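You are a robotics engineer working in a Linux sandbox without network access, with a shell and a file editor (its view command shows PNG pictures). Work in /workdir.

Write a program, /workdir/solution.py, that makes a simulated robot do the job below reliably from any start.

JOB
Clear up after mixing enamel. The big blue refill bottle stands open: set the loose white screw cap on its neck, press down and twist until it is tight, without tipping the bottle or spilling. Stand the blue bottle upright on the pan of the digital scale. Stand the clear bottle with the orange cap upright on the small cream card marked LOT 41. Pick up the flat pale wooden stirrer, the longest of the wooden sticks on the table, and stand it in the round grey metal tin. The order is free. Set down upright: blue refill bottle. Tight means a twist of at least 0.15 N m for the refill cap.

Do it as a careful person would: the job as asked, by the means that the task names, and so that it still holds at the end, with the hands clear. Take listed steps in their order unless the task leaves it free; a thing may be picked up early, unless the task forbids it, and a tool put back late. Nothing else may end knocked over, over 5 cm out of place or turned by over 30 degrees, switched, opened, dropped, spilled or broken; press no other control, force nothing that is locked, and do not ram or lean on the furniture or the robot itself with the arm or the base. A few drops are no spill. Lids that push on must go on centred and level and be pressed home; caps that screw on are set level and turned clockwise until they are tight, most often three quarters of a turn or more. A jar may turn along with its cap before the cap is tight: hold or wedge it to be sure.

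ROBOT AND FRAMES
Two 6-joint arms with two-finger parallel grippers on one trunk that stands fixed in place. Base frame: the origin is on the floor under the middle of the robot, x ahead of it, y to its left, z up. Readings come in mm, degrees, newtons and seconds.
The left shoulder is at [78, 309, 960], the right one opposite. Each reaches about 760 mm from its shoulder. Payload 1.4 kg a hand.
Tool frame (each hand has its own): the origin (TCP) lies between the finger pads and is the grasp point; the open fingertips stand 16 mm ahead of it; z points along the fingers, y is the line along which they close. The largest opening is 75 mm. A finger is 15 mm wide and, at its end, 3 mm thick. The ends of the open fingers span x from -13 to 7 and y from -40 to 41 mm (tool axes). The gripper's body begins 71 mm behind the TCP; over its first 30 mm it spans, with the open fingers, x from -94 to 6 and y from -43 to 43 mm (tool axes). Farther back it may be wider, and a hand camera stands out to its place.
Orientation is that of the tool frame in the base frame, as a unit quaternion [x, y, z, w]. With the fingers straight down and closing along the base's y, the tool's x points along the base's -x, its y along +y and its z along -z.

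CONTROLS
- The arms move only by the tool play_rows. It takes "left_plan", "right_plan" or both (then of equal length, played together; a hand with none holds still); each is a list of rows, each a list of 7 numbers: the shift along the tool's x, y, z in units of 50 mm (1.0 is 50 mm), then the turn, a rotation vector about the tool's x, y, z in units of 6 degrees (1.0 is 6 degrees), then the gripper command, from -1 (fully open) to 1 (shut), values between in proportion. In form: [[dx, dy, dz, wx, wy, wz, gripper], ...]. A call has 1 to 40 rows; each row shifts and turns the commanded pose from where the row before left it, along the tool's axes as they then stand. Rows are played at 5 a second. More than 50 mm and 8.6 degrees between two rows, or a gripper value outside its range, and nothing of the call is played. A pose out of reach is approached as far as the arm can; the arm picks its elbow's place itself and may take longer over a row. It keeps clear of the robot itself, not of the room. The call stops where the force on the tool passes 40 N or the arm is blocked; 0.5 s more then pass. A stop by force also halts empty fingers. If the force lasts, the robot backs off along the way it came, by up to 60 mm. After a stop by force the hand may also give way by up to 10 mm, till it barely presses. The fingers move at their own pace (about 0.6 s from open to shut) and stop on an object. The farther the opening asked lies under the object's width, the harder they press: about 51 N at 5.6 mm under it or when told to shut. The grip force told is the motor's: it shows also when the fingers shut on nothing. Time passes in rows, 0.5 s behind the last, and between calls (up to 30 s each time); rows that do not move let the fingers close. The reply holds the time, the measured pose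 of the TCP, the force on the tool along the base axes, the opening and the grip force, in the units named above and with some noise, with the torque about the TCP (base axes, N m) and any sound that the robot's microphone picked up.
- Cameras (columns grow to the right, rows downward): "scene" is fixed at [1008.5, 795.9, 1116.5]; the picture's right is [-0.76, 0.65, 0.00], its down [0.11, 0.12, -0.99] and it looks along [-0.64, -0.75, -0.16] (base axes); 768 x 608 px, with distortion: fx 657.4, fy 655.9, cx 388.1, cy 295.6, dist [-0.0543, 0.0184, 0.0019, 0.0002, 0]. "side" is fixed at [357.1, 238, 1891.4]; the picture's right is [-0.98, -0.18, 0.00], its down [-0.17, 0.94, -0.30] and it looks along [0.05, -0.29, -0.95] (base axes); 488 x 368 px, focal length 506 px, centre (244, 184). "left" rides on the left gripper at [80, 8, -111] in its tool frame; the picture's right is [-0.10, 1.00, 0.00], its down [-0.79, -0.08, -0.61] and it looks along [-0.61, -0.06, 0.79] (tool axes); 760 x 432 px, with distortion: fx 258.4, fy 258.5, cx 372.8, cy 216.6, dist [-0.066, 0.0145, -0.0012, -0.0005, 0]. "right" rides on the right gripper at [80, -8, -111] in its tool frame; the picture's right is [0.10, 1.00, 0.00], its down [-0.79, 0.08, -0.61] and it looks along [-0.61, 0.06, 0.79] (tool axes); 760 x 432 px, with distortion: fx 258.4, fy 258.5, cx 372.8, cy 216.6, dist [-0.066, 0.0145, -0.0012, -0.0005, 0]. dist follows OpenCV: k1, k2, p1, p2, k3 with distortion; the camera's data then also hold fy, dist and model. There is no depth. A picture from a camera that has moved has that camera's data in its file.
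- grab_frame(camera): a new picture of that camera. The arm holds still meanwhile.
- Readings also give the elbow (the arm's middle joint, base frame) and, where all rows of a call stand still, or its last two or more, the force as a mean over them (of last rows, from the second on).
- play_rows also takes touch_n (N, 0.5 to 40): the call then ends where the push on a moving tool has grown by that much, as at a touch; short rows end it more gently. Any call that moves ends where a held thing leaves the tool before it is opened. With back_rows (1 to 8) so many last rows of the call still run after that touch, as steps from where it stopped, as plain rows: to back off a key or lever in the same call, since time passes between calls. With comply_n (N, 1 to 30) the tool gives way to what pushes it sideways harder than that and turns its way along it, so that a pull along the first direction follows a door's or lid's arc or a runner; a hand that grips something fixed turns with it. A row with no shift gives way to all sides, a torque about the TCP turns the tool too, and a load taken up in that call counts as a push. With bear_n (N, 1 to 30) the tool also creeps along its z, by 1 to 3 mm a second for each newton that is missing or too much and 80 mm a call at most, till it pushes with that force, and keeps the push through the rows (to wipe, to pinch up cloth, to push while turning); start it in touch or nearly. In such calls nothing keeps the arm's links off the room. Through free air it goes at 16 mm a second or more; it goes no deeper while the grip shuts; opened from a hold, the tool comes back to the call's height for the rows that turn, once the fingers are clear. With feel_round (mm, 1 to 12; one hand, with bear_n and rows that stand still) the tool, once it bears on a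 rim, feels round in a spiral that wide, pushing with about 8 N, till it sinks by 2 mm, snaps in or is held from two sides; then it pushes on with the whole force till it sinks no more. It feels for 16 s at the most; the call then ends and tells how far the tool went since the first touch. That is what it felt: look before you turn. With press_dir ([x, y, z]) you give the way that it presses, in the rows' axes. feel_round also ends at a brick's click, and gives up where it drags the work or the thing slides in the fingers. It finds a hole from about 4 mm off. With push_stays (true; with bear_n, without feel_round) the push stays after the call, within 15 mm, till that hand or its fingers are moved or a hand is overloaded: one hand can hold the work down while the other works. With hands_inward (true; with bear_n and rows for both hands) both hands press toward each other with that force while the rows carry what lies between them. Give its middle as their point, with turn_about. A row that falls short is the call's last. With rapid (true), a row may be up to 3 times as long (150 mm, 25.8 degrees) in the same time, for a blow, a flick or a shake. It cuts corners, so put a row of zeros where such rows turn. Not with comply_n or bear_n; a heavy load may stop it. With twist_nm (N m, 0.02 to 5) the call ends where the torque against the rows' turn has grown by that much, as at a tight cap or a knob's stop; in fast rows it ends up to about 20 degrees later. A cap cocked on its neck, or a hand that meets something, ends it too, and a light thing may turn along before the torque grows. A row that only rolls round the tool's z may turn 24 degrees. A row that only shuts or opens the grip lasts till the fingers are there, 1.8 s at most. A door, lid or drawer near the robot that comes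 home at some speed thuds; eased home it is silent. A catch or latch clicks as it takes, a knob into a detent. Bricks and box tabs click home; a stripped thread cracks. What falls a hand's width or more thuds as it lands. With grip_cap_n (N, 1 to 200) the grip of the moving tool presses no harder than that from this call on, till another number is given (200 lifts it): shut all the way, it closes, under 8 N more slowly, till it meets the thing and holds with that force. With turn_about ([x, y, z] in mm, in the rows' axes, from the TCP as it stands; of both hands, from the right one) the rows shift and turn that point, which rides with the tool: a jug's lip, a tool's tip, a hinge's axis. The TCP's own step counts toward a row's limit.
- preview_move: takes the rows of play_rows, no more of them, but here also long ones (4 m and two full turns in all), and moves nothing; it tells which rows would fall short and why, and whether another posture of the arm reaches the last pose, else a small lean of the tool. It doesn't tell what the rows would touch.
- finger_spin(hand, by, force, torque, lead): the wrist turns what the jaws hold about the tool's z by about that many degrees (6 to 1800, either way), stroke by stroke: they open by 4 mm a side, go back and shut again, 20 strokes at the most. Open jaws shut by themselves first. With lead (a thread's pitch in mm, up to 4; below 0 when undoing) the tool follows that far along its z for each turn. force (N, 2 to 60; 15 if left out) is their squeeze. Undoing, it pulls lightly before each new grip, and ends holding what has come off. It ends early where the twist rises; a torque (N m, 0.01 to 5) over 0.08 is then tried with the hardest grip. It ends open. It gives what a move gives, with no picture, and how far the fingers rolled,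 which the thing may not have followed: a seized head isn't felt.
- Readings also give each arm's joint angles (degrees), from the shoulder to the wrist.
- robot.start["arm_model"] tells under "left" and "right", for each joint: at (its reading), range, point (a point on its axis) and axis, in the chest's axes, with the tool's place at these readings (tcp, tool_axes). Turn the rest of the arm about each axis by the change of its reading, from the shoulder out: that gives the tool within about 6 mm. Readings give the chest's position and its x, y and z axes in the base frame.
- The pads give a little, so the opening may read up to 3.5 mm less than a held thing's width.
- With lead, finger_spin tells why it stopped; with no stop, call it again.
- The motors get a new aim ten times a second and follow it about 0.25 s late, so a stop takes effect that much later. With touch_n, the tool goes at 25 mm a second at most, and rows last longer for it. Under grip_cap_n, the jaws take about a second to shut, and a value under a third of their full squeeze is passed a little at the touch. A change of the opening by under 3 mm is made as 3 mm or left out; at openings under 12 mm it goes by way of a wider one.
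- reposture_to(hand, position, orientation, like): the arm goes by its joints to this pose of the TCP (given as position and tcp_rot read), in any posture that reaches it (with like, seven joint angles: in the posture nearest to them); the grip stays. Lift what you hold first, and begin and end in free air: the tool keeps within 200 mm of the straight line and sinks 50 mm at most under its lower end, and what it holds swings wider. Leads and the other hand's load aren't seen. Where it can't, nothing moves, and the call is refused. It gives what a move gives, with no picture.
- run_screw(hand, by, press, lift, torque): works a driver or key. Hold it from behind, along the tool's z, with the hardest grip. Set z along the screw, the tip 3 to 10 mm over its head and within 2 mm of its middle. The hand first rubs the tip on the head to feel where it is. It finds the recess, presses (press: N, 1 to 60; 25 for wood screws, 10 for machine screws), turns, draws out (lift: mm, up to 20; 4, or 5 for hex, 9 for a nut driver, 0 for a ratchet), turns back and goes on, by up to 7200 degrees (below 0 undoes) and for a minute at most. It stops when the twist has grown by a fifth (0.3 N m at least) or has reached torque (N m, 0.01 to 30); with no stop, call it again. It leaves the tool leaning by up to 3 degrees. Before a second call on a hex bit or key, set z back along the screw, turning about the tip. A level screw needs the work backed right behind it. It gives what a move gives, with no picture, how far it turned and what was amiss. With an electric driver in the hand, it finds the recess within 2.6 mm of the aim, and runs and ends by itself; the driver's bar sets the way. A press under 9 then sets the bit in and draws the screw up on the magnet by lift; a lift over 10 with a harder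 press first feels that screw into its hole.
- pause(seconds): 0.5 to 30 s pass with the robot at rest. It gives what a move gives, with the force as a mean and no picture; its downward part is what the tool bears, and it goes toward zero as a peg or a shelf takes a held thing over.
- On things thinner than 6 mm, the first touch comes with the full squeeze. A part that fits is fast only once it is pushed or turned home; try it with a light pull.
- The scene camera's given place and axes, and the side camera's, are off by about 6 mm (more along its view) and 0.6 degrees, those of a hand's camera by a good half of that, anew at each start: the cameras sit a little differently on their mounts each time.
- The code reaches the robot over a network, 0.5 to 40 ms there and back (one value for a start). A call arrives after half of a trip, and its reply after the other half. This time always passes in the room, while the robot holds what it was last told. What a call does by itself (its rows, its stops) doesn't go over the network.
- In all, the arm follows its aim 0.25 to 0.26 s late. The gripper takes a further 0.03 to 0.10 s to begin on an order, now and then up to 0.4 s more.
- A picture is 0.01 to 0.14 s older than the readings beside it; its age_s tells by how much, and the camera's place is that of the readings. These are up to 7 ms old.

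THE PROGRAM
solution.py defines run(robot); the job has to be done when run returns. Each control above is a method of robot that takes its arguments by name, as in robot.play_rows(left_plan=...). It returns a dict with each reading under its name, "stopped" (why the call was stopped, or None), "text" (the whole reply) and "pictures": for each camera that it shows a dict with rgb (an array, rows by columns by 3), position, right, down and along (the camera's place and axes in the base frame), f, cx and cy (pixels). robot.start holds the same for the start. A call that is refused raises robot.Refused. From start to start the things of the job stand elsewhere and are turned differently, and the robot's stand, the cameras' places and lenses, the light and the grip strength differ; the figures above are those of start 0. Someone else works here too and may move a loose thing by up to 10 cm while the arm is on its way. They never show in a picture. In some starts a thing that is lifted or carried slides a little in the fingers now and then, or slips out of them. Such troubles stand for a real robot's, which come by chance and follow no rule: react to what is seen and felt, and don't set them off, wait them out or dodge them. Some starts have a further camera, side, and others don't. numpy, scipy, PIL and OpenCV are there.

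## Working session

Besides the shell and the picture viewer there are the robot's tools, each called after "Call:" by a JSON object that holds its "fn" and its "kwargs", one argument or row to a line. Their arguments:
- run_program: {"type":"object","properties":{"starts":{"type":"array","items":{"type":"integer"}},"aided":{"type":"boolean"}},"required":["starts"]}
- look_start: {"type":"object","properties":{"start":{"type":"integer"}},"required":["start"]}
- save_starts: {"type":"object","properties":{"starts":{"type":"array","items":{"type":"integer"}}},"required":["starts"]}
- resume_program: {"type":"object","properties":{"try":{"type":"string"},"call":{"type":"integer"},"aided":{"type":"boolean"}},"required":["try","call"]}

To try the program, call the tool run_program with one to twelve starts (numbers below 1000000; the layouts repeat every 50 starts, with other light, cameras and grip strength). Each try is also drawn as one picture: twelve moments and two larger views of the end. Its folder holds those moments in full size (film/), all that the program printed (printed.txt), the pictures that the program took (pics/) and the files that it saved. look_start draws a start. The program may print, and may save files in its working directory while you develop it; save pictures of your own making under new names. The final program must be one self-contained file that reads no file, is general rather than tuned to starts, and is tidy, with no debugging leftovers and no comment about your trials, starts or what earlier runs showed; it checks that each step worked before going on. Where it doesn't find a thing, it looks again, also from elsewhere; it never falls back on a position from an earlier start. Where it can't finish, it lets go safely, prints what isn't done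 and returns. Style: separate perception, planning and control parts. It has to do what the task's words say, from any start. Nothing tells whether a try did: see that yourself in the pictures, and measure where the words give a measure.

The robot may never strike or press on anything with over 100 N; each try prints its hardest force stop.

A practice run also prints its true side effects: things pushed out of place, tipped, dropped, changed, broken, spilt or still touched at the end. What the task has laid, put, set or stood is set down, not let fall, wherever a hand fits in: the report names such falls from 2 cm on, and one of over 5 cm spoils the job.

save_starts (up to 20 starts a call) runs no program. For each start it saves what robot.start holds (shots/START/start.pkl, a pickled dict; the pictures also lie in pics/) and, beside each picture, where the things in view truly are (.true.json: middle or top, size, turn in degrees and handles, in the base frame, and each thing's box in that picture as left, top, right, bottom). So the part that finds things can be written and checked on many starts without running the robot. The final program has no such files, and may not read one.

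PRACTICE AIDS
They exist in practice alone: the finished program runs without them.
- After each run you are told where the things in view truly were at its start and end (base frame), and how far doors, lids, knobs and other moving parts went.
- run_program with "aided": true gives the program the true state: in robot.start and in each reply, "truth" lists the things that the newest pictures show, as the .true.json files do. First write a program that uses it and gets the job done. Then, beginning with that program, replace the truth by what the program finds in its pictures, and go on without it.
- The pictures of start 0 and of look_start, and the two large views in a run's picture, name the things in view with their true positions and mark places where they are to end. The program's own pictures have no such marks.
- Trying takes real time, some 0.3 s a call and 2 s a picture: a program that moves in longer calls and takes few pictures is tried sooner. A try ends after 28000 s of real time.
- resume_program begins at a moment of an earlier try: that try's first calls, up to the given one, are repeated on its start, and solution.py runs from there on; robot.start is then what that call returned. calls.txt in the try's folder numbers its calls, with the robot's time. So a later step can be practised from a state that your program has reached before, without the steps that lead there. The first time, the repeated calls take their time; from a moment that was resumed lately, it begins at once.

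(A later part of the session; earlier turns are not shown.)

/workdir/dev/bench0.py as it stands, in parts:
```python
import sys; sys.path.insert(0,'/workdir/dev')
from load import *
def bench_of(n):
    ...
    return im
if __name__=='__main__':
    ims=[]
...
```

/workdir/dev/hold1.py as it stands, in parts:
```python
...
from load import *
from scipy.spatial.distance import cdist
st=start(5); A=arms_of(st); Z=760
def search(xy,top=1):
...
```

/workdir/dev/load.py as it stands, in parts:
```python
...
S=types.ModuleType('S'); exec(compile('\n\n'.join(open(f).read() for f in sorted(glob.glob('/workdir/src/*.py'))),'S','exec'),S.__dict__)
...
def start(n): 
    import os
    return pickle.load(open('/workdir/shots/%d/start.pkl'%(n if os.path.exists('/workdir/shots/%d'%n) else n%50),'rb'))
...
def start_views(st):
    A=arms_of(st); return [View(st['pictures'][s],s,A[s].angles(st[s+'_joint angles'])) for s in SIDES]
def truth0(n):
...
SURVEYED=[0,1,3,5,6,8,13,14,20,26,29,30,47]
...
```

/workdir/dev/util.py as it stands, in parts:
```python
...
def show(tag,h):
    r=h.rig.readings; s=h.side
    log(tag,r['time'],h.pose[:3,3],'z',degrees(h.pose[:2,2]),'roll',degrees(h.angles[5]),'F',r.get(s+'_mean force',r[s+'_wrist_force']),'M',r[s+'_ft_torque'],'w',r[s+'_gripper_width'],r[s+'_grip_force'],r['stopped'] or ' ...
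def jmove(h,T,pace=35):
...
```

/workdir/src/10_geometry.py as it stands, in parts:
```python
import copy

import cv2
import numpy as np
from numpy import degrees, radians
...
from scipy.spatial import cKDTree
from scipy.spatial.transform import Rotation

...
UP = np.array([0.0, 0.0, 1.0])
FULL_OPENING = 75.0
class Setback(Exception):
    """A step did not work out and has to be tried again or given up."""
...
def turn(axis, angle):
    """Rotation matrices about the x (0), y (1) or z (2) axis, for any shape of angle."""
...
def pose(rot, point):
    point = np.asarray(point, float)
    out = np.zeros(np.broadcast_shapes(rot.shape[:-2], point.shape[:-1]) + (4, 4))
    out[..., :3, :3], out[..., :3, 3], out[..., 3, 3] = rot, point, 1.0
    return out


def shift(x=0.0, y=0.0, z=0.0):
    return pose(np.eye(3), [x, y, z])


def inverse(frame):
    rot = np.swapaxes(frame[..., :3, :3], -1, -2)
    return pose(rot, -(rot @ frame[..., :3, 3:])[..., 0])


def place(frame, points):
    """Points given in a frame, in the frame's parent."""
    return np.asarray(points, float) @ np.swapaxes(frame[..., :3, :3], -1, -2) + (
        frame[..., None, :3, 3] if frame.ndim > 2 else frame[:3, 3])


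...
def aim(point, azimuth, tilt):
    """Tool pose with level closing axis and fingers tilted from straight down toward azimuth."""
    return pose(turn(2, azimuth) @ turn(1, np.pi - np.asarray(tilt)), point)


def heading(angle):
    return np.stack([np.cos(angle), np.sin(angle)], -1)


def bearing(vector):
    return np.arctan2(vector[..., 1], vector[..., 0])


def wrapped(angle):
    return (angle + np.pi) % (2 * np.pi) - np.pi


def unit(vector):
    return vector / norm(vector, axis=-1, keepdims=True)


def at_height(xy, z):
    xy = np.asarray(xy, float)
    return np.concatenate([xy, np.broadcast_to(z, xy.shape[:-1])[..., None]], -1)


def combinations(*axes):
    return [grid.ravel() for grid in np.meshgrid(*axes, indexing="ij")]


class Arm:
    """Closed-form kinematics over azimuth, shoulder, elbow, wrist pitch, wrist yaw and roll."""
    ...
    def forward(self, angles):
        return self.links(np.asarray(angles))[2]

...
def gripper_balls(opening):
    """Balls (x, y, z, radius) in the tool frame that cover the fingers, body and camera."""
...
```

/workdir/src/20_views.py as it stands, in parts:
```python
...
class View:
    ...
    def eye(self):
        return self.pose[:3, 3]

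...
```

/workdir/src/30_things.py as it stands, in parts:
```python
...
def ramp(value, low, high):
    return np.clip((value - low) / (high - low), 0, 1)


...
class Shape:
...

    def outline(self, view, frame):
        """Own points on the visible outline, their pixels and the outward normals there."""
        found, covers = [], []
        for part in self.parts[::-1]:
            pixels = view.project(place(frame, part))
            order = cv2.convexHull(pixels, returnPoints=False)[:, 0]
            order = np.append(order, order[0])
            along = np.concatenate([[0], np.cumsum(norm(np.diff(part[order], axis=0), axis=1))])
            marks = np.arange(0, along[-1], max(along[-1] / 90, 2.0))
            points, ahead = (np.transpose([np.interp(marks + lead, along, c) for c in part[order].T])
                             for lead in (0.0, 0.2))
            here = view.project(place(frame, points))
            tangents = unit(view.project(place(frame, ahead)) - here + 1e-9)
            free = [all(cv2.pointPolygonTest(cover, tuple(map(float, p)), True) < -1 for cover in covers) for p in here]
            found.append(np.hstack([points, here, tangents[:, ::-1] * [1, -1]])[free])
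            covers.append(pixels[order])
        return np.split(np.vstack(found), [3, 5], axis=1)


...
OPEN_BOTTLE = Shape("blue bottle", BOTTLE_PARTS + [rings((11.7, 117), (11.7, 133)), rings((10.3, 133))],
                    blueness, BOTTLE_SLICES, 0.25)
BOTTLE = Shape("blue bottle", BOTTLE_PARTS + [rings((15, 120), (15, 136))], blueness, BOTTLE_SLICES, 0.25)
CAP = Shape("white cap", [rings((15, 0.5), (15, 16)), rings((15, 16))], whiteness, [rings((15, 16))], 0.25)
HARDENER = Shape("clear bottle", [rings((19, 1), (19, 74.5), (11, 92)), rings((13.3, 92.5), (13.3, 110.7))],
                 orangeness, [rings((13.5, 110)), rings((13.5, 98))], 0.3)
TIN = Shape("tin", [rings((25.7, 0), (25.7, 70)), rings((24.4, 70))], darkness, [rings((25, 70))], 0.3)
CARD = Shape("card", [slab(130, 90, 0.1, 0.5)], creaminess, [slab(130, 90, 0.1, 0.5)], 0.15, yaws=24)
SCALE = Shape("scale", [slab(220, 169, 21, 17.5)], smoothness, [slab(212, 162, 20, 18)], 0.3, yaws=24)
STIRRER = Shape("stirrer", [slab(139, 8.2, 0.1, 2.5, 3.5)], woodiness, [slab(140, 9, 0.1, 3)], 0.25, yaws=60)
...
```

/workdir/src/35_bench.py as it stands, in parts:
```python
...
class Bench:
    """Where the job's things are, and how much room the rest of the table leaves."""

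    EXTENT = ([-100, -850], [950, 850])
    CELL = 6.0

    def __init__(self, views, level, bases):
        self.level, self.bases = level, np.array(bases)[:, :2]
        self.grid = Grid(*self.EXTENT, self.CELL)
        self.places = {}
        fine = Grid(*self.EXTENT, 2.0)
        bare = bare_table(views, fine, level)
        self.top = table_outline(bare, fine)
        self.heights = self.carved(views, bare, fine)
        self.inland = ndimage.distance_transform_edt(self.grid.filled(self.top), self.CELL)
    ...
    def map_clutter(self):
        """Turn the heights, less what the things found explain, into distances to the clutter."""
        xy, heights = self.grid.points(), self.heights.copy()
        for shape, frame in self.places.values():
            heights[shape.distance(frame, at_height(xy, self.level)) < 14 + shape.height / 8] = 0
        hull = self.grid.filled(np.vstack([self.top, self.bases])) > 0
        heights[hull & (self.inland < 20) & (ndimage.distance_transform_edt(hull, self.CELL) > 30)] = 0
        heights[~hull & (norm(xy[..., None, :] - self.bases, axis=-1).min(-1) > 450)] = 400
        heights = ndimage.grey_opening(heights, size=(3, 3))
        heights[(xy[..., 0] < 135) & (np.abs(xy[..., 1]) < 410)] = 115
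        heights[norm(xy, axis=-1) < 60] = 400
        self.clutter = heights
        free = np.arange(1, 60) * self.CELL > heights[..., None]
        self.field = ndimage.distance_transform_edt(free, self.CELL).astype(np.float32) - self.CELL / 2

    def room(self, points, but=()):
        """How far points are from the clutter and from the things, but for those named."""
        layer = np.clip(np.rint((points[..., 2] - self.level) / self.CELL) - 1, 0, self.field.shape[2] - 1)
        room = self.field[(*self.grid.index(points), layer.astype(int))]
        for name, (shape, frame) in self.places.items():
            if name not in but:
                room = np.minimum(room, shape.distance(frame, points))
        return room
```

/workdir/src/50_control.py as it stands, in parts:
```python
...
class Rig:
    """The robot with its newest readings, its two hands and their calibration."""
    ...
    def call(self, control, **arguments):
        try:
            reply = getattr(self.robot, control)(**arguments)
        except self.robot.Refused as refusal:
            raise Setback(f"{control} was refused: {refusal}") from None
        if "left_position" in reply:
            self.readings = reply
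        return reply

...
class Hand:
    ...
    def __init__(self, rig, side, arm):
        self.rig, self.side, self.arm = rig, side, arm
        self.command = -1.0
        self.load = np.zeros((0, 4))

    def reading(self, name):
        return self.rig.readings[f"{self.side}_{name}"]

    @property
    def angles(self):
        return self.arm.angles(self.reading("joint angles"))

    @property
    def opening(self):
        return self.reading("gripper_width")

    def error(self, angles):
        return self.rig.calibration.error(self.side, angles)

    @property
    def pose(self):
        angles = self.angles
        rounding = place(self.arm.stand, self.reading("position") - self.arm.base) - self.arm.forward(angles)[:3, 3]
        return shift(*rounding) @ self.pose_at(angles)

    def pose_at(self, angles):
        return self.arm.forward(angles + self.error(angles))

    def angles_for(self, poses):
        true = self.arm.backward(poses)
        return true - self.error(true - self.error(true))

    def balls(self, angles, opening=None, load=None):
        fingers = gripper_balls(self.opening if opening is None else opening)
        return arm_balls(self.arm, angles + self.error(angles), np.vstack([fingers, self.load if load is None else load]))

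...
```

View /workdir/view/a.png

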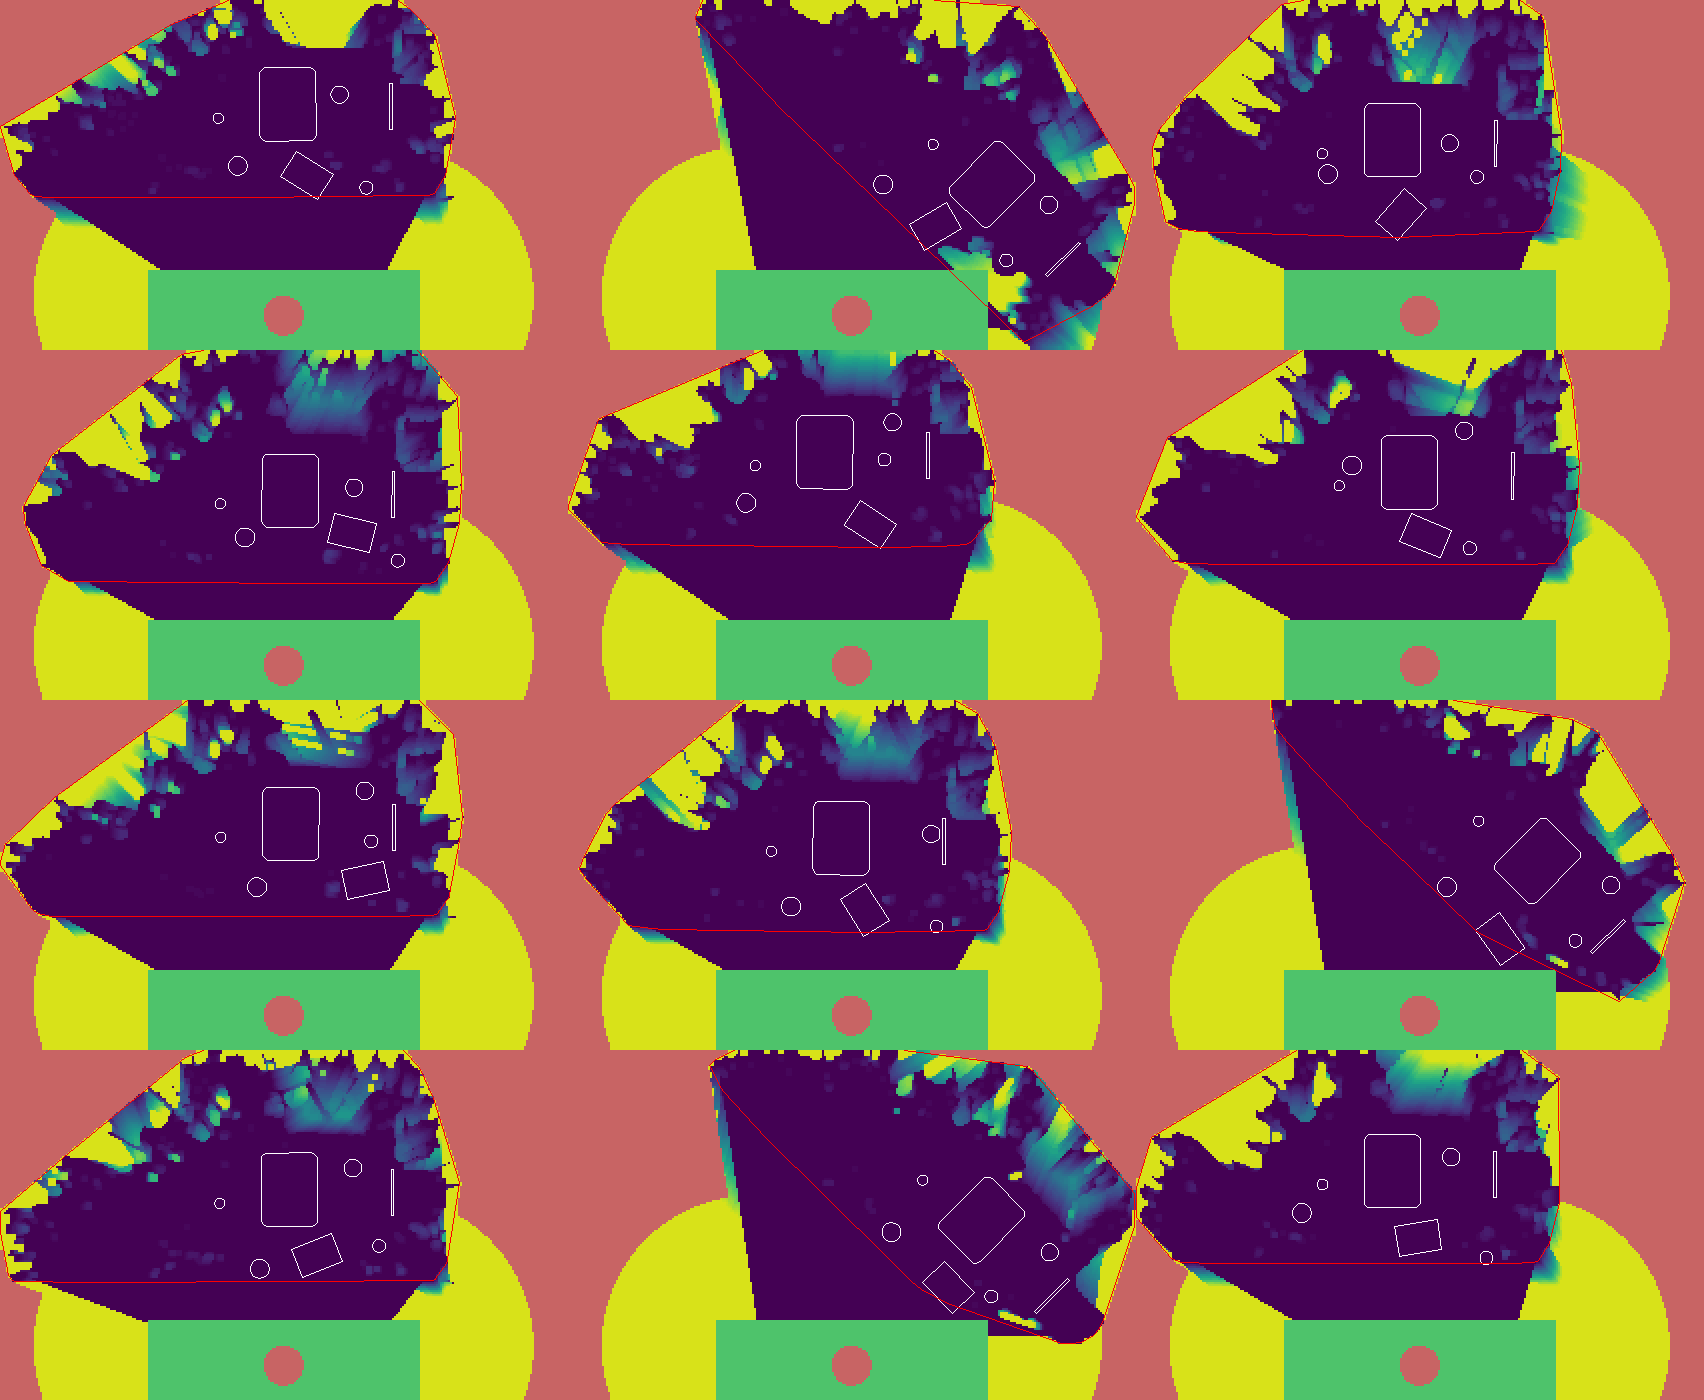

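```bash
cd /workdir && python3 - <<'E'
s=open('src/35_bench.py').read()
s=s.replace(".astype(np.float32) - self.CELL / 2",".astype(np.float32) + self.OVERSIZE")
s=s.replace("    CELL = 6.0\n","    CELL = 6.0\n    OVERSIZE = 6.0\n")
s=s.replace('''    def room(self, points''','''    def note(self, shape, frame):
        self.places[shape.name] = shape, frame

    def where(self, shape):
        if shape.name not in self.places:
            raise Setback(f"the {shape.name} was not found")
        return self.places[shape.name][1]

    def room(self, points''')
open('src/35_bench.py','w').write(s)
s=open('src/30_things.py').read()
s=s.replace('''    def outline(self, view, frame):''','''    def balls(self, frame):
        """Balls (x, y, z, radius) along the thing's longest axis."""
        if self.yaws == 1:
            radius, ends = self.radius, np.outer([self.radius, self.height - self.radius], UP)
        else:
            radius, ends = self.points[:, 1].max(), self.points[:, 0].max() * np.array([[-1, 0, 0], [1, 0, 0]])
        ends = ends if self.height > self.radius or self.yaws > 1 else np.outer([8, 8], UP)
        centres = np.linspace(*ends, 1 + int(norm(ends[1] - ends[0]) / 15))
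        return np.column_stack([place(frame, centres), np.full(len(centres), radius)])

    def outline(self, view, frame):''')
open('src/30_things.py','w').write(s)
E
cat > src/40_planning.py <<'E'
# ======================================================================================
# Planning: grasps, places and ways that are in reach and leave room to everything else
# ======================================================================================

Move = namedtuple("Move", "hand take leave cost")
Grip = namedtuple("Grip", "height opening width force standoff")

GRIPS = {
    BOTTLE.name: Grip(height=80, opening=75, width=55, force=28, standoff=95),
    HARDENER.name: Grip(height=60, opening=68, width=37, force=22, standoff=90),
    CAP.name: Grip(height=16, opening=52, width=28.5, force=25, standoff=60),
    STIRRER.name: Grip(height=0, opening=26, width=8, force=30, standoff=60),
}
NO_LOAD = np.zeros((0, 4))
STROKE = radians(np.linspace(-75, 75, 7))
TWIST_HEIGHT = 138.0
TWIST_OPENING = 44.0
HOLD_STANDOFF = 65.0
STICK_GRIP = 56.0
STICK_ENTRY = 85.0


def back(poses, distance):
    """Tool poses drawn back along the fingers."""
    return poses @ shift(z=-distance)


def raised(poses, height):
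    return pose(poses[..., :3, :3], poses[..., :3, 3] + np.multiply.outer(height, UP))


def cheapest(costs, what):
    index = np.unravel_index(np.argmin(costs), np.shape(costs))
    if not np.isfinite(np.asarray(costs)[index]):
        raise Setback(f"no arm finds room {what}")
    return index


def polyline(corners, count):
    """Points along legs between corners (second last axis), `count` to a leg."""
    parts = np.arange(1, count + 1)[:, None] / count
    legs = corners[..., :-1, None, :] * (1 - parts) + corners[..., 1:, None, :] * parts
    return np.concatenate([corners[..., :1, :], legs.reshape(*corners.shape[:-2], -1, corners.shape[-1])], -2)


class Planner:
    """Rates candidate poses by the arm's leeway and by the room around it, and picks the best."""

    def __init__(self, hands, bench):
        self.hands, self.bench = hands, bench

    def other(self, hand):
        return next(other for other in self.hands.values() if other is not hand)

    def room(self, hand, angles, opening, load=NO_LOAD, but=(), low=True, beside=None):
        """The least distance from an arm to the table, the things and the other arm.

        With `low`, the fingertips and the load are meant to come near the table. `beside` holds
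        the other arm's balls, if it has to be reckoned with.
        """
        centres, radii = hand.balls(angles, opening, load)
        tips = np.flatnonzero(np.vstack([gripper_balls(opening), load])[:, 2] > -20)
        above = centres[..., 2] - self.bench.level
        above[..., tips] += 30 * low
        room = np.minimum(self.bench.room(centres, but), above)
        if beside is not None:
            theirs, sizes = beside
            near = np.all((centres > theirs.min(0) - 130) & (centres < theirs.max(0) + 130), -1)
            room[near] = np.minimum(room[near], (cdist(centres[near], theirs) - sizes).min(1))
        return (room - radii).min(-1)

    def strain(self, hand, angles, opening, wanted=25.0, **options):
        """What speaks against these angles; infinite where the arm can't take them."""
        leeway = hand.arm.leeway(angles)
        cost, reached = np.full(leeway.shape, np.inf), leeway > 2
        room = self.room(hand, angles[reached], opening, **options)
        cramped = (4 * np.maximum(1 - room / wanted, 0)) ** 2 + (np.maximum(14 - leeway[reached], 0) / 6) ** 2
        cost[reached] = np.where(room > -3, cramped, np.inf)
        return cost

    def cost(self, hand, poses, opening, **options):
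        return self.strain(hand, hand.angles_for(poses), opening, **options)

    def approach_cost(self, hand, poses, shape):
        """The cost of coming to these grasps along the fingers, and of lifting from there."""
        grip = GRIPS[shape.name]
        stages = [poses, back(poses, grip.standoff / 2), back(poses, grip.standoff), raised(poses, 25.0)]
        return self.cost(hand, np.array(stages), grip.opening, but=[shape.name]).max(0)

    def grasps_around(self, hand, shape, foot, tilts):
        """Grasps of a round thing for each tilt (rows) and swing about it (columns), with their costs."""
        swings, tilts = radians(np.arange(-120, 121, 15)), radians(tilts)[:, None]
        azimuths = bearing(foot[:2] - hand.arm.base[:2]) + swings
        if shape is CAP:
            poses = raised(back(aim(foot, azimuths, tilts), 8), 8 * np.cos(tilts) + 7 * np.sin(tilts))
        else:
            poses = aim(foot + GRIPS[shape.name].height * UP, azimuths, tilts)
        awkward = (swings / radians(70)) ** 2 + ((tilts - radians(5)) / radians(30)) ** 2
        return poses, self.approach_cost(hand, poses, shape) + awkward

    def move(self, shape, goal, hands=None):
        """The hand and the tool poses with which to take a round thing and stand it at a point."""
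        tilts = np.arange(0, 41, 5) if shape is CAP else np.arange(-10, 61, 10)
        moves = []
        for hand in hands or self.hands.values():
            takes, take_costs = self.grasps_around(hand, shape, self.bench.where(shape)[:3, 3], tilts)
            leaves, leave_costs = self.grasps_around(hand, shape, goal, tilts)
            moves += [Move(hand, takes[k, take.argmin()], leaves[k, leave.argmin()], take.min() + leave.min())
                      for k, (take, leave) in enumerate(zip(take_costs, leave_costs))]
        return moves[cheapest([move.cost for move in moves], f"to move the {shape.name}")[0]]

    def leave(self, hand, shape, goal):
        """The tool pose that stands a round thing, as it lies in the hand, upright at a point."""
        foot = hand.pose @ hand.held
        swing = wrapped(bearing(hand.pose[:2, 1]) - np.pi / 2 - bearing(foot[:2, 3] - hand.arm.base[:2]))
        turns = radians(np.arange(-120, 121, 15))
        azimuths = bearing(goal[:2] - hand.arm.base[:2]) + turns
        across = hand.held[:3, :3].T @ [0, 1, 0]
        poses = pose(turn(2, azimuths + np.pi / 2 - bearing(across)), goal) @ inverse(hand.held)
        costs = self.approach_cost(hand, poses, shape) + (turns / radians(70)) ** 2 + np.abs(turns - swing) / 4
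        return poses[cheapest(costs, f"to set the {shape.name} down")]

    def carry(self, hand, shape, start, leave):
        """Angles along a low way on which a held thing stays upright, ending a little above `leave`."""
        first, last = start[:3, 3], leave[:3, 3]
        length, ahead = norm(last[:2] - first[:2]), heading(bearing(last - first))
        part, aside, lift = combinations([0.0, 0.3, 0.55, 0.8], np.arange(-180, 181, 60), [20, 45, 80, 125, 160])
        via = first[:2] + np.outer(part * length, ahead) + np.outer(aside, [-ahead[1], ahead[0]])
        low, high = first[2] + lift, np.maximum(first[2] + lift, last[2] + 20)
        corners = np.stack([at_height(np.tile(first[:2], (len(via), 1)), low), at_height(via, low),
                            at_height(via, high), at_height(np.tile(last[:2], (len(via), 1)), high),
                            np.tile(last + 20 * UP, (len(via), 1))], 1)
        points = polyline(corners, 8)
        steps = norm(np.diff(points, axis=1), axis=-1)
        done = np.cumsum(np.pad(steps, ((0, 0), (1, 0))), 1) / (steps.sum(1, keepdims=True) + 1e-6)
        radial = bearing(points[..., :2] - hand.arm.base[:2])
        level = [wrapped(bearing(end[:2, 1]) - np.pi / 2 - bearing(end[:2, 3] - hand.arm.base[:2]))
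                 for end in (start, leave)]
        turned = radial + level[0] + done * (level[1] - level[0]) + np.pi / 2 - bearing(leave[:2, 1])
        angles = hand.angles_for(pose(turn(2, turned) @ leave[:3, :3], points))
        other = self.other(hand)
        costs = self.strain(hand, angles, hand.opening, 18.0, load=hand.load, but=[shape.name],
                            beside=other.balls(other.angles))
        costs = costs.max(1) + costs.mean(1) + (steps * (points[:, 1:, 2] - first[2] + 40)).sum(1) / 6000
        costs[self.bench.inland[self.bench.grid.index(via)] < np.minimum(40, np.abs(aside))] = np.inf
        return angles[cheapest(costs, f"to carry the {shape.name}")]

    def travel(self, hand, target, opening=None):
        """Angles along a way from where the hand is to a tool pose, up over everything on the table."""
        ends = np.array([hand.angles, hand.angles_for(target)])
        if hand.arm.leeway(ends[1]) < 0:
            raise Setback("a pose is out of reach")
        height, pull = combinations([0, 130, 190, 250], [0, 50, 110, 170])
        stops = []
        for angles in ends:
            tool = hand.pose_at(angles)
            inward = at_height(np.outer(pull, unit(hand.arm.base[:2] - tool[:2, 3])), 0.0)
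            lift = np.maximum(self.bench.level + height - tool[2, 3], 0)
            found = hand.angles_for(raised(pose(tool[:3, :3], tool[:3, 3] + inward), lift))
            found = np.vstack([angles, found[hand.arm.leeway(found) > 2]])
            stops.append(np.unique(found.round(4), axis=0))
        one, two = combinations(*[np.arange(len(found)) for found in stops])
        paths = polyline(np.stack(np.broadcast_arrays(ends[0], stops[0][one], stops[1][two], ends[1]), 1), 8)
        other = self.other(hand)
        room = self.room(hand, paths, max(hand.opening, opening or 0), hand.load, hand.holding, False,
                         other.balls(other.angles))
        points = hand.arm.forward(paths)[..., :3, 3]
        steps = norm(np.diff(points, axis=1), axis=-1) + 100 * np.abs(np.diff(paths, axis=1)).max(-1)
        skimming = ramp(points[:, 1:, 2] - self.bench.level, 190, 120) * norm(np.diff(points[..., :2], axis=1), axis=-1)
        costs = (steps * (1 + (np.maximum(50 - room[:, 1:], 0) / 12) ** 2) + 2 * skimming).sum(1)
        costs[room.min(1) < min(8, room[0, 0] - 3, room[0, -1] - 3)] = np.inf
        return paths[cheapest(costs, "for a way")]

    def holds(self, holder, spots):
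        """Side grasps, camera up, that hold the bottle at each spot while its cap is twisted."""
        swings = radians(np.r_[-110:-39:10, 40:111:10])
        azimuths = bearing(spots[:, None, :2] - holder.arm.base[:2]) + swings
        poses = aim(spots[:, None] + 82 * UP, azimuths, radians(68)) @ pose(turn(2, np.pi), [0, 0, -5])
        stages = np.array([poses, back(poses, HOLD_STANDOFF)])
        return poses, self.cost(holder, stages, FULL_OPENING, wanted=20.0, but=[BOTTLE.name, CAP.name]).max(0)

    def strokes(self, capper, spots):
        """Tool poses of a clockwise stroke on the cap of a bottle at each spot."""
        azimuths = bearing(spots[:, None, :2] - capper.arm.base[:2]) - STROKE
        return aim(spots[:, None] + TWIST_HEIGHT * UP, azimuths, 0.0)

    def twist_costs(self, capper, spots):
        poses = self.strokes(capper, spots)
        stages = np.concatenate([poses[:, ::3], raised(poses[:, :1], 40.0), raised(poses[:, -1:], 40.0)], 1)
        return self.cost(capper, stages, TWIST_OPENING, but=[BOTTLE.name, CAP.name]).max(1)

    def twist(self, spot):
        """Which hand twists the cap of the bottle at this spot, and the grasp with which the other holds it."""
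        plans = []
        for capper in self.hands.values():
            holder = self.other(capper)
            (poses,), (costs,) = self.holds(holder, spot[None])
            costs += self.twist_costs(capper, spot[None])
            centres, radii = capper.balls(capper.angles_for(self.strokes(capper, spot[None])[0]), TWIST_OPENING)
            beside = centres.reshape(-1, 3), np.tile(radii, len(centres))
            costs += self.cost(holder, poses, 56, wanted=15.0, but=[BOTTLE.name, CAP.name], beside=beside)
            plans.append((capper, poses[costs.argmin()], costs.min()))
        return plans[cheapest([plan[2] for plan in plans], "to twist the cap")[0]]

    def work_spot(self):
        """Where the bottle should stand to be capped: where it is, or the nearest better place."""
        bench, here = self.bench, self.bench.where(BOTTLE)[:3, 3]
        spots = at_height(bench.grid.points()[::3, ::3][bench.inland[::3, ::3] > 45], bench.level)
        spots = spots[norm(spots[:, None, :2] - bench.bases, axis=-1).max(1) < 620]
        room = np.min([bench.room(spots + z * UP, [BOTTLE.name]) for z in (30, 60)], 0)
        flat = np.min([shape.distance(frame, spots) for name, (shape, frame) in bench.places.items()
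                       if name != BOTTLE.name], 0)
        spots = np.vstack([here, spots[(flat > 50) & (room > 30)]])
        costs = np.min([self.twist_costs(capper, spots) + self.holds(self.other(capper), spots)[1].min(1)
                        for capper in self.hands.values()], 0)
        costs[1:] += 4 + norm(spots[1:] - here, axis=1) / 80
        rated = []
        for k in np.argsort(costs)[:12]:
            with suppress(Setback):
                further = self.twist(spots[k])[2] + self.move(CAP, spots[k] + 124 * UP).cost / 2
                rated.append((costs[k] + further + (self.move(BOTTLE, spots[k]).cost / 2 if k else 0), k))
        if not rated:
            raise Setback("there is no place where both hands can work on the bottle")
        return spots[min(rated)[1]]

    def stick_entries(self, hand, held):
        """Tool poses that have the stirrer, as it lies in the hand, deep in the tin; with costs and ways out."""
        tipward = -np.sign(inverse(held)[0, 3])
        lean, toward, spin = combinations(radians([0, 7, 13, 18]), radians(np.arange(0, 360, 30)),
                                          radians(np.arange(0, 360, 15)))
        axes = turn(2, toward) @ turn(1, lean) @ turn(2, spin - toward) @ turn(1, tipward * np.pi / 2)
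        outward = -tipward * axes[:, :, 0]
        middle = self.bench.where(TIN)[:3, 3] + 40 * UP + outward * (70 - 31)
        poses = pose(axes, middle) @ inverse(held)
        above = pose(poses[:, :3, :3], poses[:, :3, 3] + STICK_ENTRY * outward)
        costs = self.cost(hand, np.array([poses, above, back(poses, 45)]), 30, but=[STIRRER.name]).max(0)
        return poses, above, costs + (lean / radians(9)) ** 2

    def stick_move(self):
        """The hand and the grasp, near one end, with which the lying stirrer can be stood in the tin."""
        frame, moves = self.bench.where(STIRRER), []
        for hand in self.hands.values():
            for end, tilt, flip in zip(*combinations([0, np.pi], radians(np.arange(10, 46, 5)), [0, np.pi])):
                azimuth = bearing(frame[:2, 0]) + end
                corner = np.array([7.0 * np.cos(flip), 0, 16])
                point = frame[:3, 3] - STICK_GRIP * at_height(heading(azimuth), 0.0)
                take = aim(point, azimuth, tilt) @ shift(*-corner) @ pose(turn(2, flip), np.zeros(3))
                cost = self.approach_cost(hand, take[None], STIRRER)[0]
                if np.isfinite(cost):
                    poses, _, costs = self.stick_entries(hand, inverse(take) @ frame)
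                    moves.append(Move(hand, take, poses[costs.argmin()], cost + costs.min()))
        return moves[cheapest([move.cost for move in moves] + [np.inf], "to move the stirrer")[0]]

    def viewpoints(self, hand, point, tilt=15.0, toward=None):
        """Tool poses from which a hand's camera sees a point, the best first."""
        swing, tilts, distance = combinations(radians(np.arange(-60, 61, 20)), radians(np.arange(0, 61, 12)),
                                              [110, 160, 220, 300, 400])
        azimuths = bearing(point[:2] - hand.arm.base[:2]) + swing
        poses = aim(point, azimuths, tilts) @ pose(np.eye(3), -np.outer(distance, UP))
        other = self.other(hand)
        theirs, sizes = other.balls(other.angles)
        costs = self.cost(hand, poses, hand.opening, wanted=60.0, low=False, beside=(theirs, sizes))
        costs += distance / 60 + (swing / radians(50)) ** 2 + ((degrees(tilts) - tilt) / 20) ** 2
        costs += 20 * ramp(poses[:, 2, 3] - self.bench.level, 160, 100)
        eyes = place(poses, [[80, 0, -111]])
        sights = point + (eyes - point) * np.linspace(0.2, 1, 9)[:, None]
        hidden = (cdist(sights.reshape(-1, 3), theirs) - sizes).min(1).reshape(len(poses), -1).min(1)
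        costs += 8 * ramp(np.minimum(hidden, self.bench.room(sights).min(1)), 20, 0)
        if toward is not None:
            costs += 6 * np.sin(azimuths - toward) ** 2
        order = np.argsort(costs)[:np.isfinite(costs).sum()]
        return poses[order], costs[order]
E
python3 - <<'E'
s=open('/workdir/src/10_geometry.py').read()
s=s.replace("import copy\n","import copy\nfrom collections import namedtuple\nfrom contextlib import suppress\n").replace("from scipy.spatial.transform","from scipy.spatial.distance import cdist\nfrom scipy.spatial.transform")
open('/workdir/src/10_geometry.py','w').write(s)
s=open('/workdir/src/50_control.py').read()
s=s.replace("        self.load = np.zeros((0, 4))\n","        self.shape = self.held = None\n")
s=s.replace('''    def error(self, angles):
        return self.rig''','''    @property
    def holding(self):
        return [self.shape.name] if self.shape else []

    @property
    def load(self):
        return self.shape.balls(self.held) if self.shape else NO_LOAD

    def error(self, angles):
        return self.rig''')
open('/workdir/src/50_control.py','w').write(s)
E
cat > dev/plan0.py <<'E'
import sys; sys.path.insert(0,'/workdir/dev')
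from bench0 import *
class Fake:
    def __init__(s,st): s.start=st
def rig_of(n):
    rig=Rig(Fake(start(n))); return rig
def put(h,T,w=75):
    q=h.angles_for(T); r=np.zeros(7); r[Arm.JOINTS]=degrees((q-h.arm.zero)*h.arm.signs)
    h.rig.readings=dict(h.rig.readings); h.rig.readings.update({h.side+'_joint angles':r,h.side+'_position':h.arm.forward(q)[:3,3],h.side+'_gripper_width':w})
def park(rig):
    for s,h in rig.hands.items():
        az=radians(45 if s=='left' else -45); put(h,aim(at_height(h.arm.base[:2]+220*heading(az),1020),az,0)); h.shape=None
def desc(h,T): 
    q=h.angles_for(T); return '%s t%.0f r%.0f y%.0f lee%.0f'%(h.side[0],degrees(np.arccos(-T[2,2])),degrees(q[5]),degrees(q[4]),h.arm.leeway(q))
def do(P,rig,sh,goal,out):
    m=P.move(sh,goal); h=m.hand; P.travel(h,back(m.take,GRIPS[sh.name].standoff))
    put(h,m.take,GRIPS[sh.name].width); h.shape=sh; h.held=inverse(m.take)@P.bench.where(sh)
    L=P.leave(h,sh,goal); path=P.carry(h,sh,m.take,L); pts=h.arm.forward(path)[:,:3,3]
    out.append('%s c%.1f %s>%s up%.0f len%.0f room%.0f'%(sh.name[:5],m.cost,desc(h,m.take),desc(h,L)[2:],pts[:,2].max()-m.take[2,3],norm(np.diff(pts,axis=0),axis=1).sum(),P.room(h,path,h.opening,h.load,h.holding).min()))
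    P.bench.note(sh,shift(*goal)); park(rig)
def test(n,b):
    rig=rig_of(n); park(rig); P=Planner(rig.hands,b); out=[]; t=time.time()
    try:
        here=b.where(BOTTLE)[:3,3]; spot=P.work_spot(); out.append('%d spot %s from %s'%(n,spot[:2].round(),here[:2].round()))
        if norm(spot-here)>1: do(P,rig,OPEN_BOTTLE,spot,out)
        do(P,rig,CAP,spot+124*UP,out); del b.places[CAP.name]
        c,H,cost=P.twist(spot); hd=P.other(c); P.travel(hd,back(H,HOLD_STANDOFF)); out.append('hold c%.1f %s'%(cost,desc(hd,H)))
        do(P,rig,BOTTLE,b.where(SCALE)[:3,3]+18*UP,out)
        do(P,rig,HARDENER,b.where(CARD)[:3,3],out)
        m=P.stick_move(); S=m.leave@inverse(m.take)@b.where(STIRRER); out.append('stick c%.1f %s>%s lean%.0f'%(m.cost,desc(m.hand,m.take),desc(m.hand,m.leave)[2:],degrees(np.arccos(abs(S[2,0])))))
    except Setback as e: out.append('FAIL '+str(e))
    print(' | '.join(out),'%.0fs'%(time.time()-t),flush=True)
if __name__=='__main__':
    for n in map(int,sys.argv[1:]) if sys.argv[1:] else SURVEYED: test(n,bench_of(n))
E
OMP_NUM_THREADS=1 python3 dev/plan0.py
```

```text
0 spot [404.  86.] from [448. 136.] | blue  c0.1 l t10 r-0 y-0 lee28>t10 r-0 y-0 lee31 up20 len67 room49 | FAIL no arm finds room to move the white cap 1s
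1 spot [422. -76.] from [392. -96.] | blue  c0.1 r t10 r0 y0 lee34>t10 r0 y0 lee27 up20 len36 room50 | FAIL no arm finds room to move the white cap 1s
FAIL there is no place where both hands can work on the bottle 0s
FAIL there is no place where both hands can work on the bottle 0s
6 spot [404. 104.] from [487. 315.] | blue  c0.1 l t10 r0 y0 lee27>t10 r0 y0 lee33 up20 len227 room48 | FAIL no arm finds room to move the white cap 1s
8 spot [404. 104.] from [599. 202.] | blue  c1.4 l t30 r-0 y-0 lee20>t30 r-0 y-0 lee46 up21 len259 room17 | FAIL no arm finds room to move the white cap 0s
13 spot [404.  50.] from [384.  78.] | blue  c0.1 l t10 r-0 y-0 lee33>t10 r-0 y-0 lee27 up20 len35 room40 | FAIL no arm finds room to move the white cap 1s
FAIL there is no place where both hands can work on the bottle 0s
20 spot [422. -76.] from [384. -83.] | blue  c0.1 r t10 r-0 y-0 lee34>t10 r-0 y-0 lee27 up20 len38 room38 | FAIL no arm finds room to move the white cap 1s
FAIL there is no place where both hands can work on the bottle 0s
29 spot [422. -76.] from [ 399. -121.] | blue  c0.1 r t10 r-0 y-0 lee35>t10 r-0 y-0 lee27 up20 len51 room34 | FAIL no arm finds room to move the white cap 1s
30 spot [386. 122.] from [456. 352.] | blue  c0.1 l t10 r0 y0 lee32>t10 r0 y0 lee36 up20 len241 room37 | FAIL no arm finds room to move the white cap 0s
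FAIL there is no place where both hands can work on the bottle 0s
```

```bash
cd /workdir && python3 - <<'E'
s=open('src/40_planning.py').read()
s=s.replace('''    def approach_cost(self, hand, poses, shape):''','''    def approach_cost(self, hand, poses, shape, onto=()):''')
s=s.replace("np.array(stages), grip.opening, but=[shape.name])","np.array(stages), grip.opening, but=[shape.name, *onto])")
s=s.replace("def grasps_around(self, hand, shape, foot, tilts):","def grasps_around(self, hand, shape, foot, tilts, onto=()):")
s=s.replace("return poses, self.approach_cost(hand, poses, shape) + awkward","return poses, self.approach_cost(hand, poses, shape, onto) + awkward")
s=s.replace("def move(self, shape, goal, hands=None):","def move(self, shape, goal, onto=()):").replace("for hand in hands or self.hands.values():","for hand in self.hands.values():")
s=s.replace("self.grasps_around(hand, shape, goal, tilts)","self.grasps_around(hand, shape, goal, tilts, onto)")
s=s.replace("def leave(self, hand, shape, goal):","def leave(self, hand, shape, goal, onto=()):").replace("costs = self.approach_cost(hand, poses, shape) + (turns","costs = self.approach_cost(hand, poses, shape, onto) + (turns")
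a=s.index("        costs[1:] += 4 + norm"); b=s.index("    def stick_entries")
s=s[:a]+'''        detours = np.r_[0, 5 + norm(spots[1:] - here, axis=1) / 100]
        order = np.argsort(costs + detours)[:12]
        costs = [self.capping_cost(spots[k]) + detours[k] for k in order]
        return spots[order[cheapest(costs, "to work on the bottle")]]

    def capping_cost(self, spot):
        """What it takes to bring the bottle to a spot, and to put its cap on and twist it there."""
        shape, frame = self.bench.places[BOTTLE.name]
        try:
            cost = self.move(shape, spot).cost / 2 if norm(spot - frame[:3, 3]) > 1 else 0
            self.bench.note(shape, shift(*spot))
            return cost + self.twist(spot)[2] + self.move(CAP, spot + NECK_HEIGHT * UP, [BOTTLE.name]).cost / 2
        except Setback:
            return np.inf
        finally:
            self.bench.note(shape, frame)

'''+s[b:]
s=s.replace("TWIST_HEIGHT = 138.0","NECK_HEIGHT = 133.0\nTWIST_HEIGHT = 138.0")
open('src/40_planning.py','w').write(s)
s=open('dev/plan0.py').read()
s=s.replace("m=P.move(sh,goal);","onto=[BOTTLE.name]*(sh is CAP); m=P.move(sh,goal,onto);").replace("P.leave(h,sh,goal)","P.leave(h,sh,goal,onto)").replace("124*UP","133*UP").replace("%(n,spot[:2].round(),here[:2].round())","%(n,spot[:2].round(),here[:2].round())+' c%.1f'%P.capping_cost(here)")
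open('dev/plan0.py','w').write(s)
E
OMP_NUM_THREADS=1 python3 dev/plan0.py
```

```text
0 spot [404.  86.] from [448. 136.] cinf | blue  c0.1 l t10 r-0 y-0 lee28>t10 r-0 y-0 lee31 up20 len67 room49 | white c0.5 l t20 r-0 y-0 lee14>t20 r-0 y-0 lee34 up153 len381 room20 | hold c1.1 r t68 r-90 y68 lee19 | blue  c4.5 r t50 r-0 y-0 lee41>t50 r-0 y-0 lee17 up41 len268 room20 | clear c0.1 r t10 r-0 y-0 lee44>t10 r-0 y-0 lee28 up20 len183 room19 | stick c1.6 r t30 r-2 y-1 lee31>t62 r110 y-59 lee8 lean7 1s
1 spot [404. -76.] from [392. -96.] c11.4 | blue  c0.1 r t10 r0 y0 lee34>t10 r0 y0 lee30 up20 len23 room50 | white c0.1 r t10 r0 y0 lee25>t10 r0 y0 lee25 up153 len229 room20 | hold c3.6 l t68 r90 y-68 lee20 | blue  c0.1 r t10 r0 y0 lee30>t10 r0 y0 lee38 up38 len386 room20 | clear c3.8 r t10 r-22 y4 lee43>t10 r-11 y2 lee41 up80 len322 room19 | stick c14.2 r t10 r-30 y-5 lee48>t78 r90 y-78 lee10 lean7 1s
3 spot [404. -76.] from [423. 274.] cinf | blue  c0.5 l t20 r-0 y-0 lee44>t20 r-0 y-0 lee19 up21 len426 room19 | white c0.9 l t25 r-0 y-0 lee41>t25 r-0 y-0 lee19 up154 len509 room17 | hold c1.2 l t68 r90 y-68 lee20 | blue  c0.5 l t20 r-0 y-0 lee19>t20 r-0 y-0 lee16 up39 len216 room20 | clear c0.1 r t10 r-0 y-0 lee37>t10 r-0 y-0 lee28 up20 len282 room19 | stick c0.0 r t20 r10 y4 lee40>t70 r97 y-70 lee18 lean0 1s
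FAIL no arm finds room to work on the bottle 1s
6 spot [404. 104.] from [487. 315.] cinf | blue  c0.1 l t10 r0 y0 lee27>t10 r0 y0 lee33 up20 len227 room48 | white c0.5 l t20 r0 y0 lee15>t20 r0 y0 lee35 up153 len401 room20 | hold c1.3 r t68 r-92 y68 lee16 | blue  c3.6 l t40 r0 y0 lee45>t40 r0 y0 lee11 up40 len254 room20 | clear c2.7 r t40 r0 y0 lee21>t40 r0 y0 lee47 up22 len200 room19 | stick c7.8 r t40 r7 y6 lee37>t57 r-114 y47 lee2 lean18 1s
8 spot [404. 104.] from [599. 202.] cinf | blue  c1.4 l t30 r-0 y-0 lee20>t30 r-0 y-0 lee46 up21 len259 room17 | white c0.1 l t10 r-0 y-0 lee19>t10 r-0 y-0 lee28 up153 len264 room20 | hold c1.3 r t68 r-92 y68 lee16 | blue  c2.7 l t40 r-0 y-0 lee45>t40 r-0 y-0 lee21 up40 len207 room20 | clear c0.1 r t10 r0 y0 lee44>t10 r0 y0 lee27 up20 len137 room19 | stick c4.8 r t35 r3 y2 lee43>t59 r114 y-53 lee4 lean13 1s
13 spot [404.  86.] from [384.  78.] c16.0 | blue  c0.1 l t10 r-0 y-0 lee33>t10 r-0 y-0 lee31 up20 len22 room40 | white c0.1 l t10 r-0 y-0 lee17>t10 r-0 y-0 lee26 up153 len238 room20 | hold c1.0 r t68 r-90 y68 lee19 | blue  c2.7 r t40 r0 y0 lee34>t40 r0 y0 lee21 up40 len221 room20 | clear c0.1 r t10 r0 y0 lee21>t10 r0 y0 lee41 up20 len119 room19 | stick c2.1 r t35 r-4 y-3 lee44>t56 r-104 y52 lee14 lean13 2s
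FAIL no arm finds room to work on the bottle 1s
20 spot [404. -94.] from [384. -83.] c16.3 | blue  c0.1 r t10 r-0 y-0 lee34>t10 r-0 y-0 lee32 up20 len23 room50 | white c0.5 r t20 r-0 y-0 lee16>t20 r-0 y-0 lee34 up153 len270 room20 | hold c1.0 l t68 r91 y-68 lee17 | blue  c0.1 r t10 r-0 y-0 lee32>t10 r-0 y-0 lee30 up38 len286 room20 | clear c0.1 r t0 r13 y-0 lee46>t0 r12 y-0 lee33 up44 len250 room19 | stick c6.7 r t20 r-14 y-5 lee30>t57 r-95 y57 lee23 lean13 2s
FAIL no arm finds room to work on the bottle 1s
29 spot [404. -94.] from [ 399. -121.] c7.1 | blue  c0.1 r t10 r-0 y-0 lee35>t10 r-0 y-0 lee32 up20 len28 room50 | white c0.2 r t15 r-0 y-0 lee19>t15 r-0 y-0 lee31 up153 len266 room20 | hold c1.0 l t68 r91 y-68 lee17 | blue  c0.1 r t10 r-0 y-0 lee32>t10 r-0 y-0 lee33 up38 len317 room20 | clear c0.2 r t0 r-24 y0 lee35>t0 r-12 y0 lee32 up19 len131 room19 | FAIL no arm finds room to move the stirrer 2s
30 spot [386. 122.] from [456. 352.] cinf | blue  c0.1 l t10 r0 y0 lee32>t10 r0 y0 lee36 up20 len241 room37 | white c0.1 l t10 r0 y0 lee18>t10 r0 y0 lee32 up153 len337 room20 | hold c17.7 r t68 r-92 y68 lee15 | blue  c1.6 l t30 r0 y0 lee49>t30 r0 y0 lee14 up39 len219 room20 | clear c0.1 r t10 r-0 y-0 lee47>t10 r-0 y-0 lee25 up20 len214 room19 | stick c1.8 r t35 r9 y6 lee42>t57 r-104 y55 lee11 lean7 1s
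FAIL no arm finds room to work on the bottle 0s
```

```bash
cd /workdir && cat > dev/plan1.py <<'E'
import sys; sys.path.insert(0,'/workdir/dev')
from plan0 import *
for n in map(int,sys.argv[1:]):
    b=bench_of(n); rig=rig_of(n); park(rig); P=Planner(rig.hands,b); L,R=rig.hands.values()
    print(n,{k:v[1][:2,3].round().tolist() for k,v in b.places.items()})
    for x in range(440,290,-20):
        sp=np.array([[x,y,b.level] for y in range(220,-141,-30)],float)
        def full(s):
            try: return P.twist(s)[2]
            except Setback: return np.inf
        print(x,' '.join('%3.0f/%3.0f/%3.0f'%t for t in zip(P.twist_costs(L,sp),P.holds(R,sp)[1].min(1),map(full,sp))))
E
OMP_NUM_THREADS=1 python3 dev/plan1.py 5 47
```

```text
5 {'blue bottle': [383.0, 115.0], 'white cap': [484.0, 189.0], 'clear bottle': [313.0, -344.0], 'tin': [532.0, -212.0], 'card': [397.0, -207.0], 'scale': [523.0, -21.0], 'stirrer': [513.0, -330.0]}
440   0/inf/inf   0/inf/inf   0/inf/inf   0/inf/inf   1/inf/inf   3/  1/  4 inf/  1/inf inf/  1/inf inf/  2/inf inf/  2/inf inf/  1/ 26 inf/  2/inf inf/  2/inf
420   0/inf/inf   0/inf/inf   0/inf/inf   0/inf/inf   0/  3/  3   1/  1/  2   3/  1/  4 inf/  1/inf inf/  1/inf inf/  1/ 26 inf/  1/ 24 inf/  1/inf inf/  1/inf
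400   0/inf/inf   0/inf/inf   0/inf/inf   0/inf/inf   0/  1/  1   0/  1/  1   1/  1/  2   3/  1/  4 inf/  1/  4 inf/  1/ 18 inf/  1/ 15 inf/  1/  4 inf/  1/inf
380   0/inf/inf   0/inf/inf   0/inf/inf   0/ 12/inf   0/ 20/inf   0/ 16/ 16   0/ 16/ 16   1/  9/  7 inf/  4/ 10 inf/  1/ 23 inf/  1/inf inf/  1/inf inf/  1/inf
360   0/inf/inf   0/inf/inf   0/inf/inf   0/ 12/inf   0/ 20/inf   0/ 20/inf   0/ 20/inf   0/ 20/inf   2/ 20/inf inf/ 12/inf inf/  1/inf inf/  1/inf inf/  1/inf
340   0/inf/inf   0/inf/inf   0/  5/inf   0/ 11/inf   0/ 20/inf   0/ 20/inf   0/ 20/inf   0/ 20/inf   1/ 20/inf   3/  6/inf inf/  1/inf inf/  1/inf inf/  3/inf
320   0/inf/inf   0/inf/inf   0/  1/inf   0/ 10/inf   0/ 19/inf   0/ 16/inf   0/ 13/inf   0/ 10/inf   0/  8/inf   2/ 12/inf inf/  1/inf inf/  1/inf inf/  5/inf
300   0/inf/inf   0/inf/inf   0/  1/inf   0/  2/inf   0/  3/inf   0/  2/inf   0/  1/inf   0/  1/inf   0/  8/inf   1/ 11/inf   4/  1/inf inf/  2/inf inf/  6/inf
47 {'blue bottle': [438.0, 245.0], 'white cap': [640.0, 241.0], 'clear bottle': [416.0, -101.0], 'tin': [742.0, -228.0], 'card': [511.0, -59.0], 'scale': [680.0, 31.0], 'stirrer': [672.0, -279.0]}
440   0/inf/inf   0/inf/inf   0/inf/inf   0/inf/inf   1/inf/inf   3/  1/  4 inf/  1/inf inf/  1/inf inf/  1/inf inf/inf/inf inf/inf/ 28 inf/  3/inf inf/  2/inf
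420   0/inf/inf   0/inf/inf   0/inf/inf   0/inf/inf   0/  3/  3   1/  1/  2   3/  1/  4 inf/  1/inf inf/  1/inf inf/inf/inf inf/  2/inf inf/  2/inf inf/  1/inf
400   0/inf/inf   0/inf/inf   0/inf/inf   0/inf/inf   0/  1/  1   0/  1/  1   1/  1/  2   3/  1/  4 inf/  1/  8 inf/  3/inf inf/  2/inf inf/ 14/ 13 inf/  1/inf
380   0/inf/inf   0/inf/inf   0/inf/inf   0/  2/inf   0/  4/inf   0/ 16/ 16   0/ 16/ 16   1/  9/  7 inf/  4/ 10 inf/  1/ 21 inf/  1/inf inf/ 14/inf inf/  3/inf
360   0/inf/inf   0/inf/inf   0/inf/inf   0/  1/inf   0/  4/inf   0/inf/inf   0/inf/inf   1/inf/inf   2/inf/inf inf/inf/inf inf/  9/inf inf/  6/inf inf/  6/inf
340   0/inf/inf   0/inf/inf   0/  3/inf   0/  1/inf   0/ 17/inf   0/inf/inf   0/inf/inf   0/inf/inf   1/inf/inf   4/inf/inf inf/inf/inf inf/  3/inf inf/  1/inf
320   0/inf/inf   0/inf/inf   0/  1/inf   0/  1/inf   0/inf/inf   0/inf/inf   0/inf/inf   0/inf/inf   0/inf/inf   2/ 21/inf inf/  3/inf inf/  1/inf inf/  1/inf
300   0/inf/inf   0/inf/inf   0/  1/inf   0/  1/inf   0/inf/inf   0/inf/inf   0/inf/inf   0/inf/inf   0/inf/inf   1/  2/inf   4/  1/inf inf/  1/inf inf/  5/inf
```

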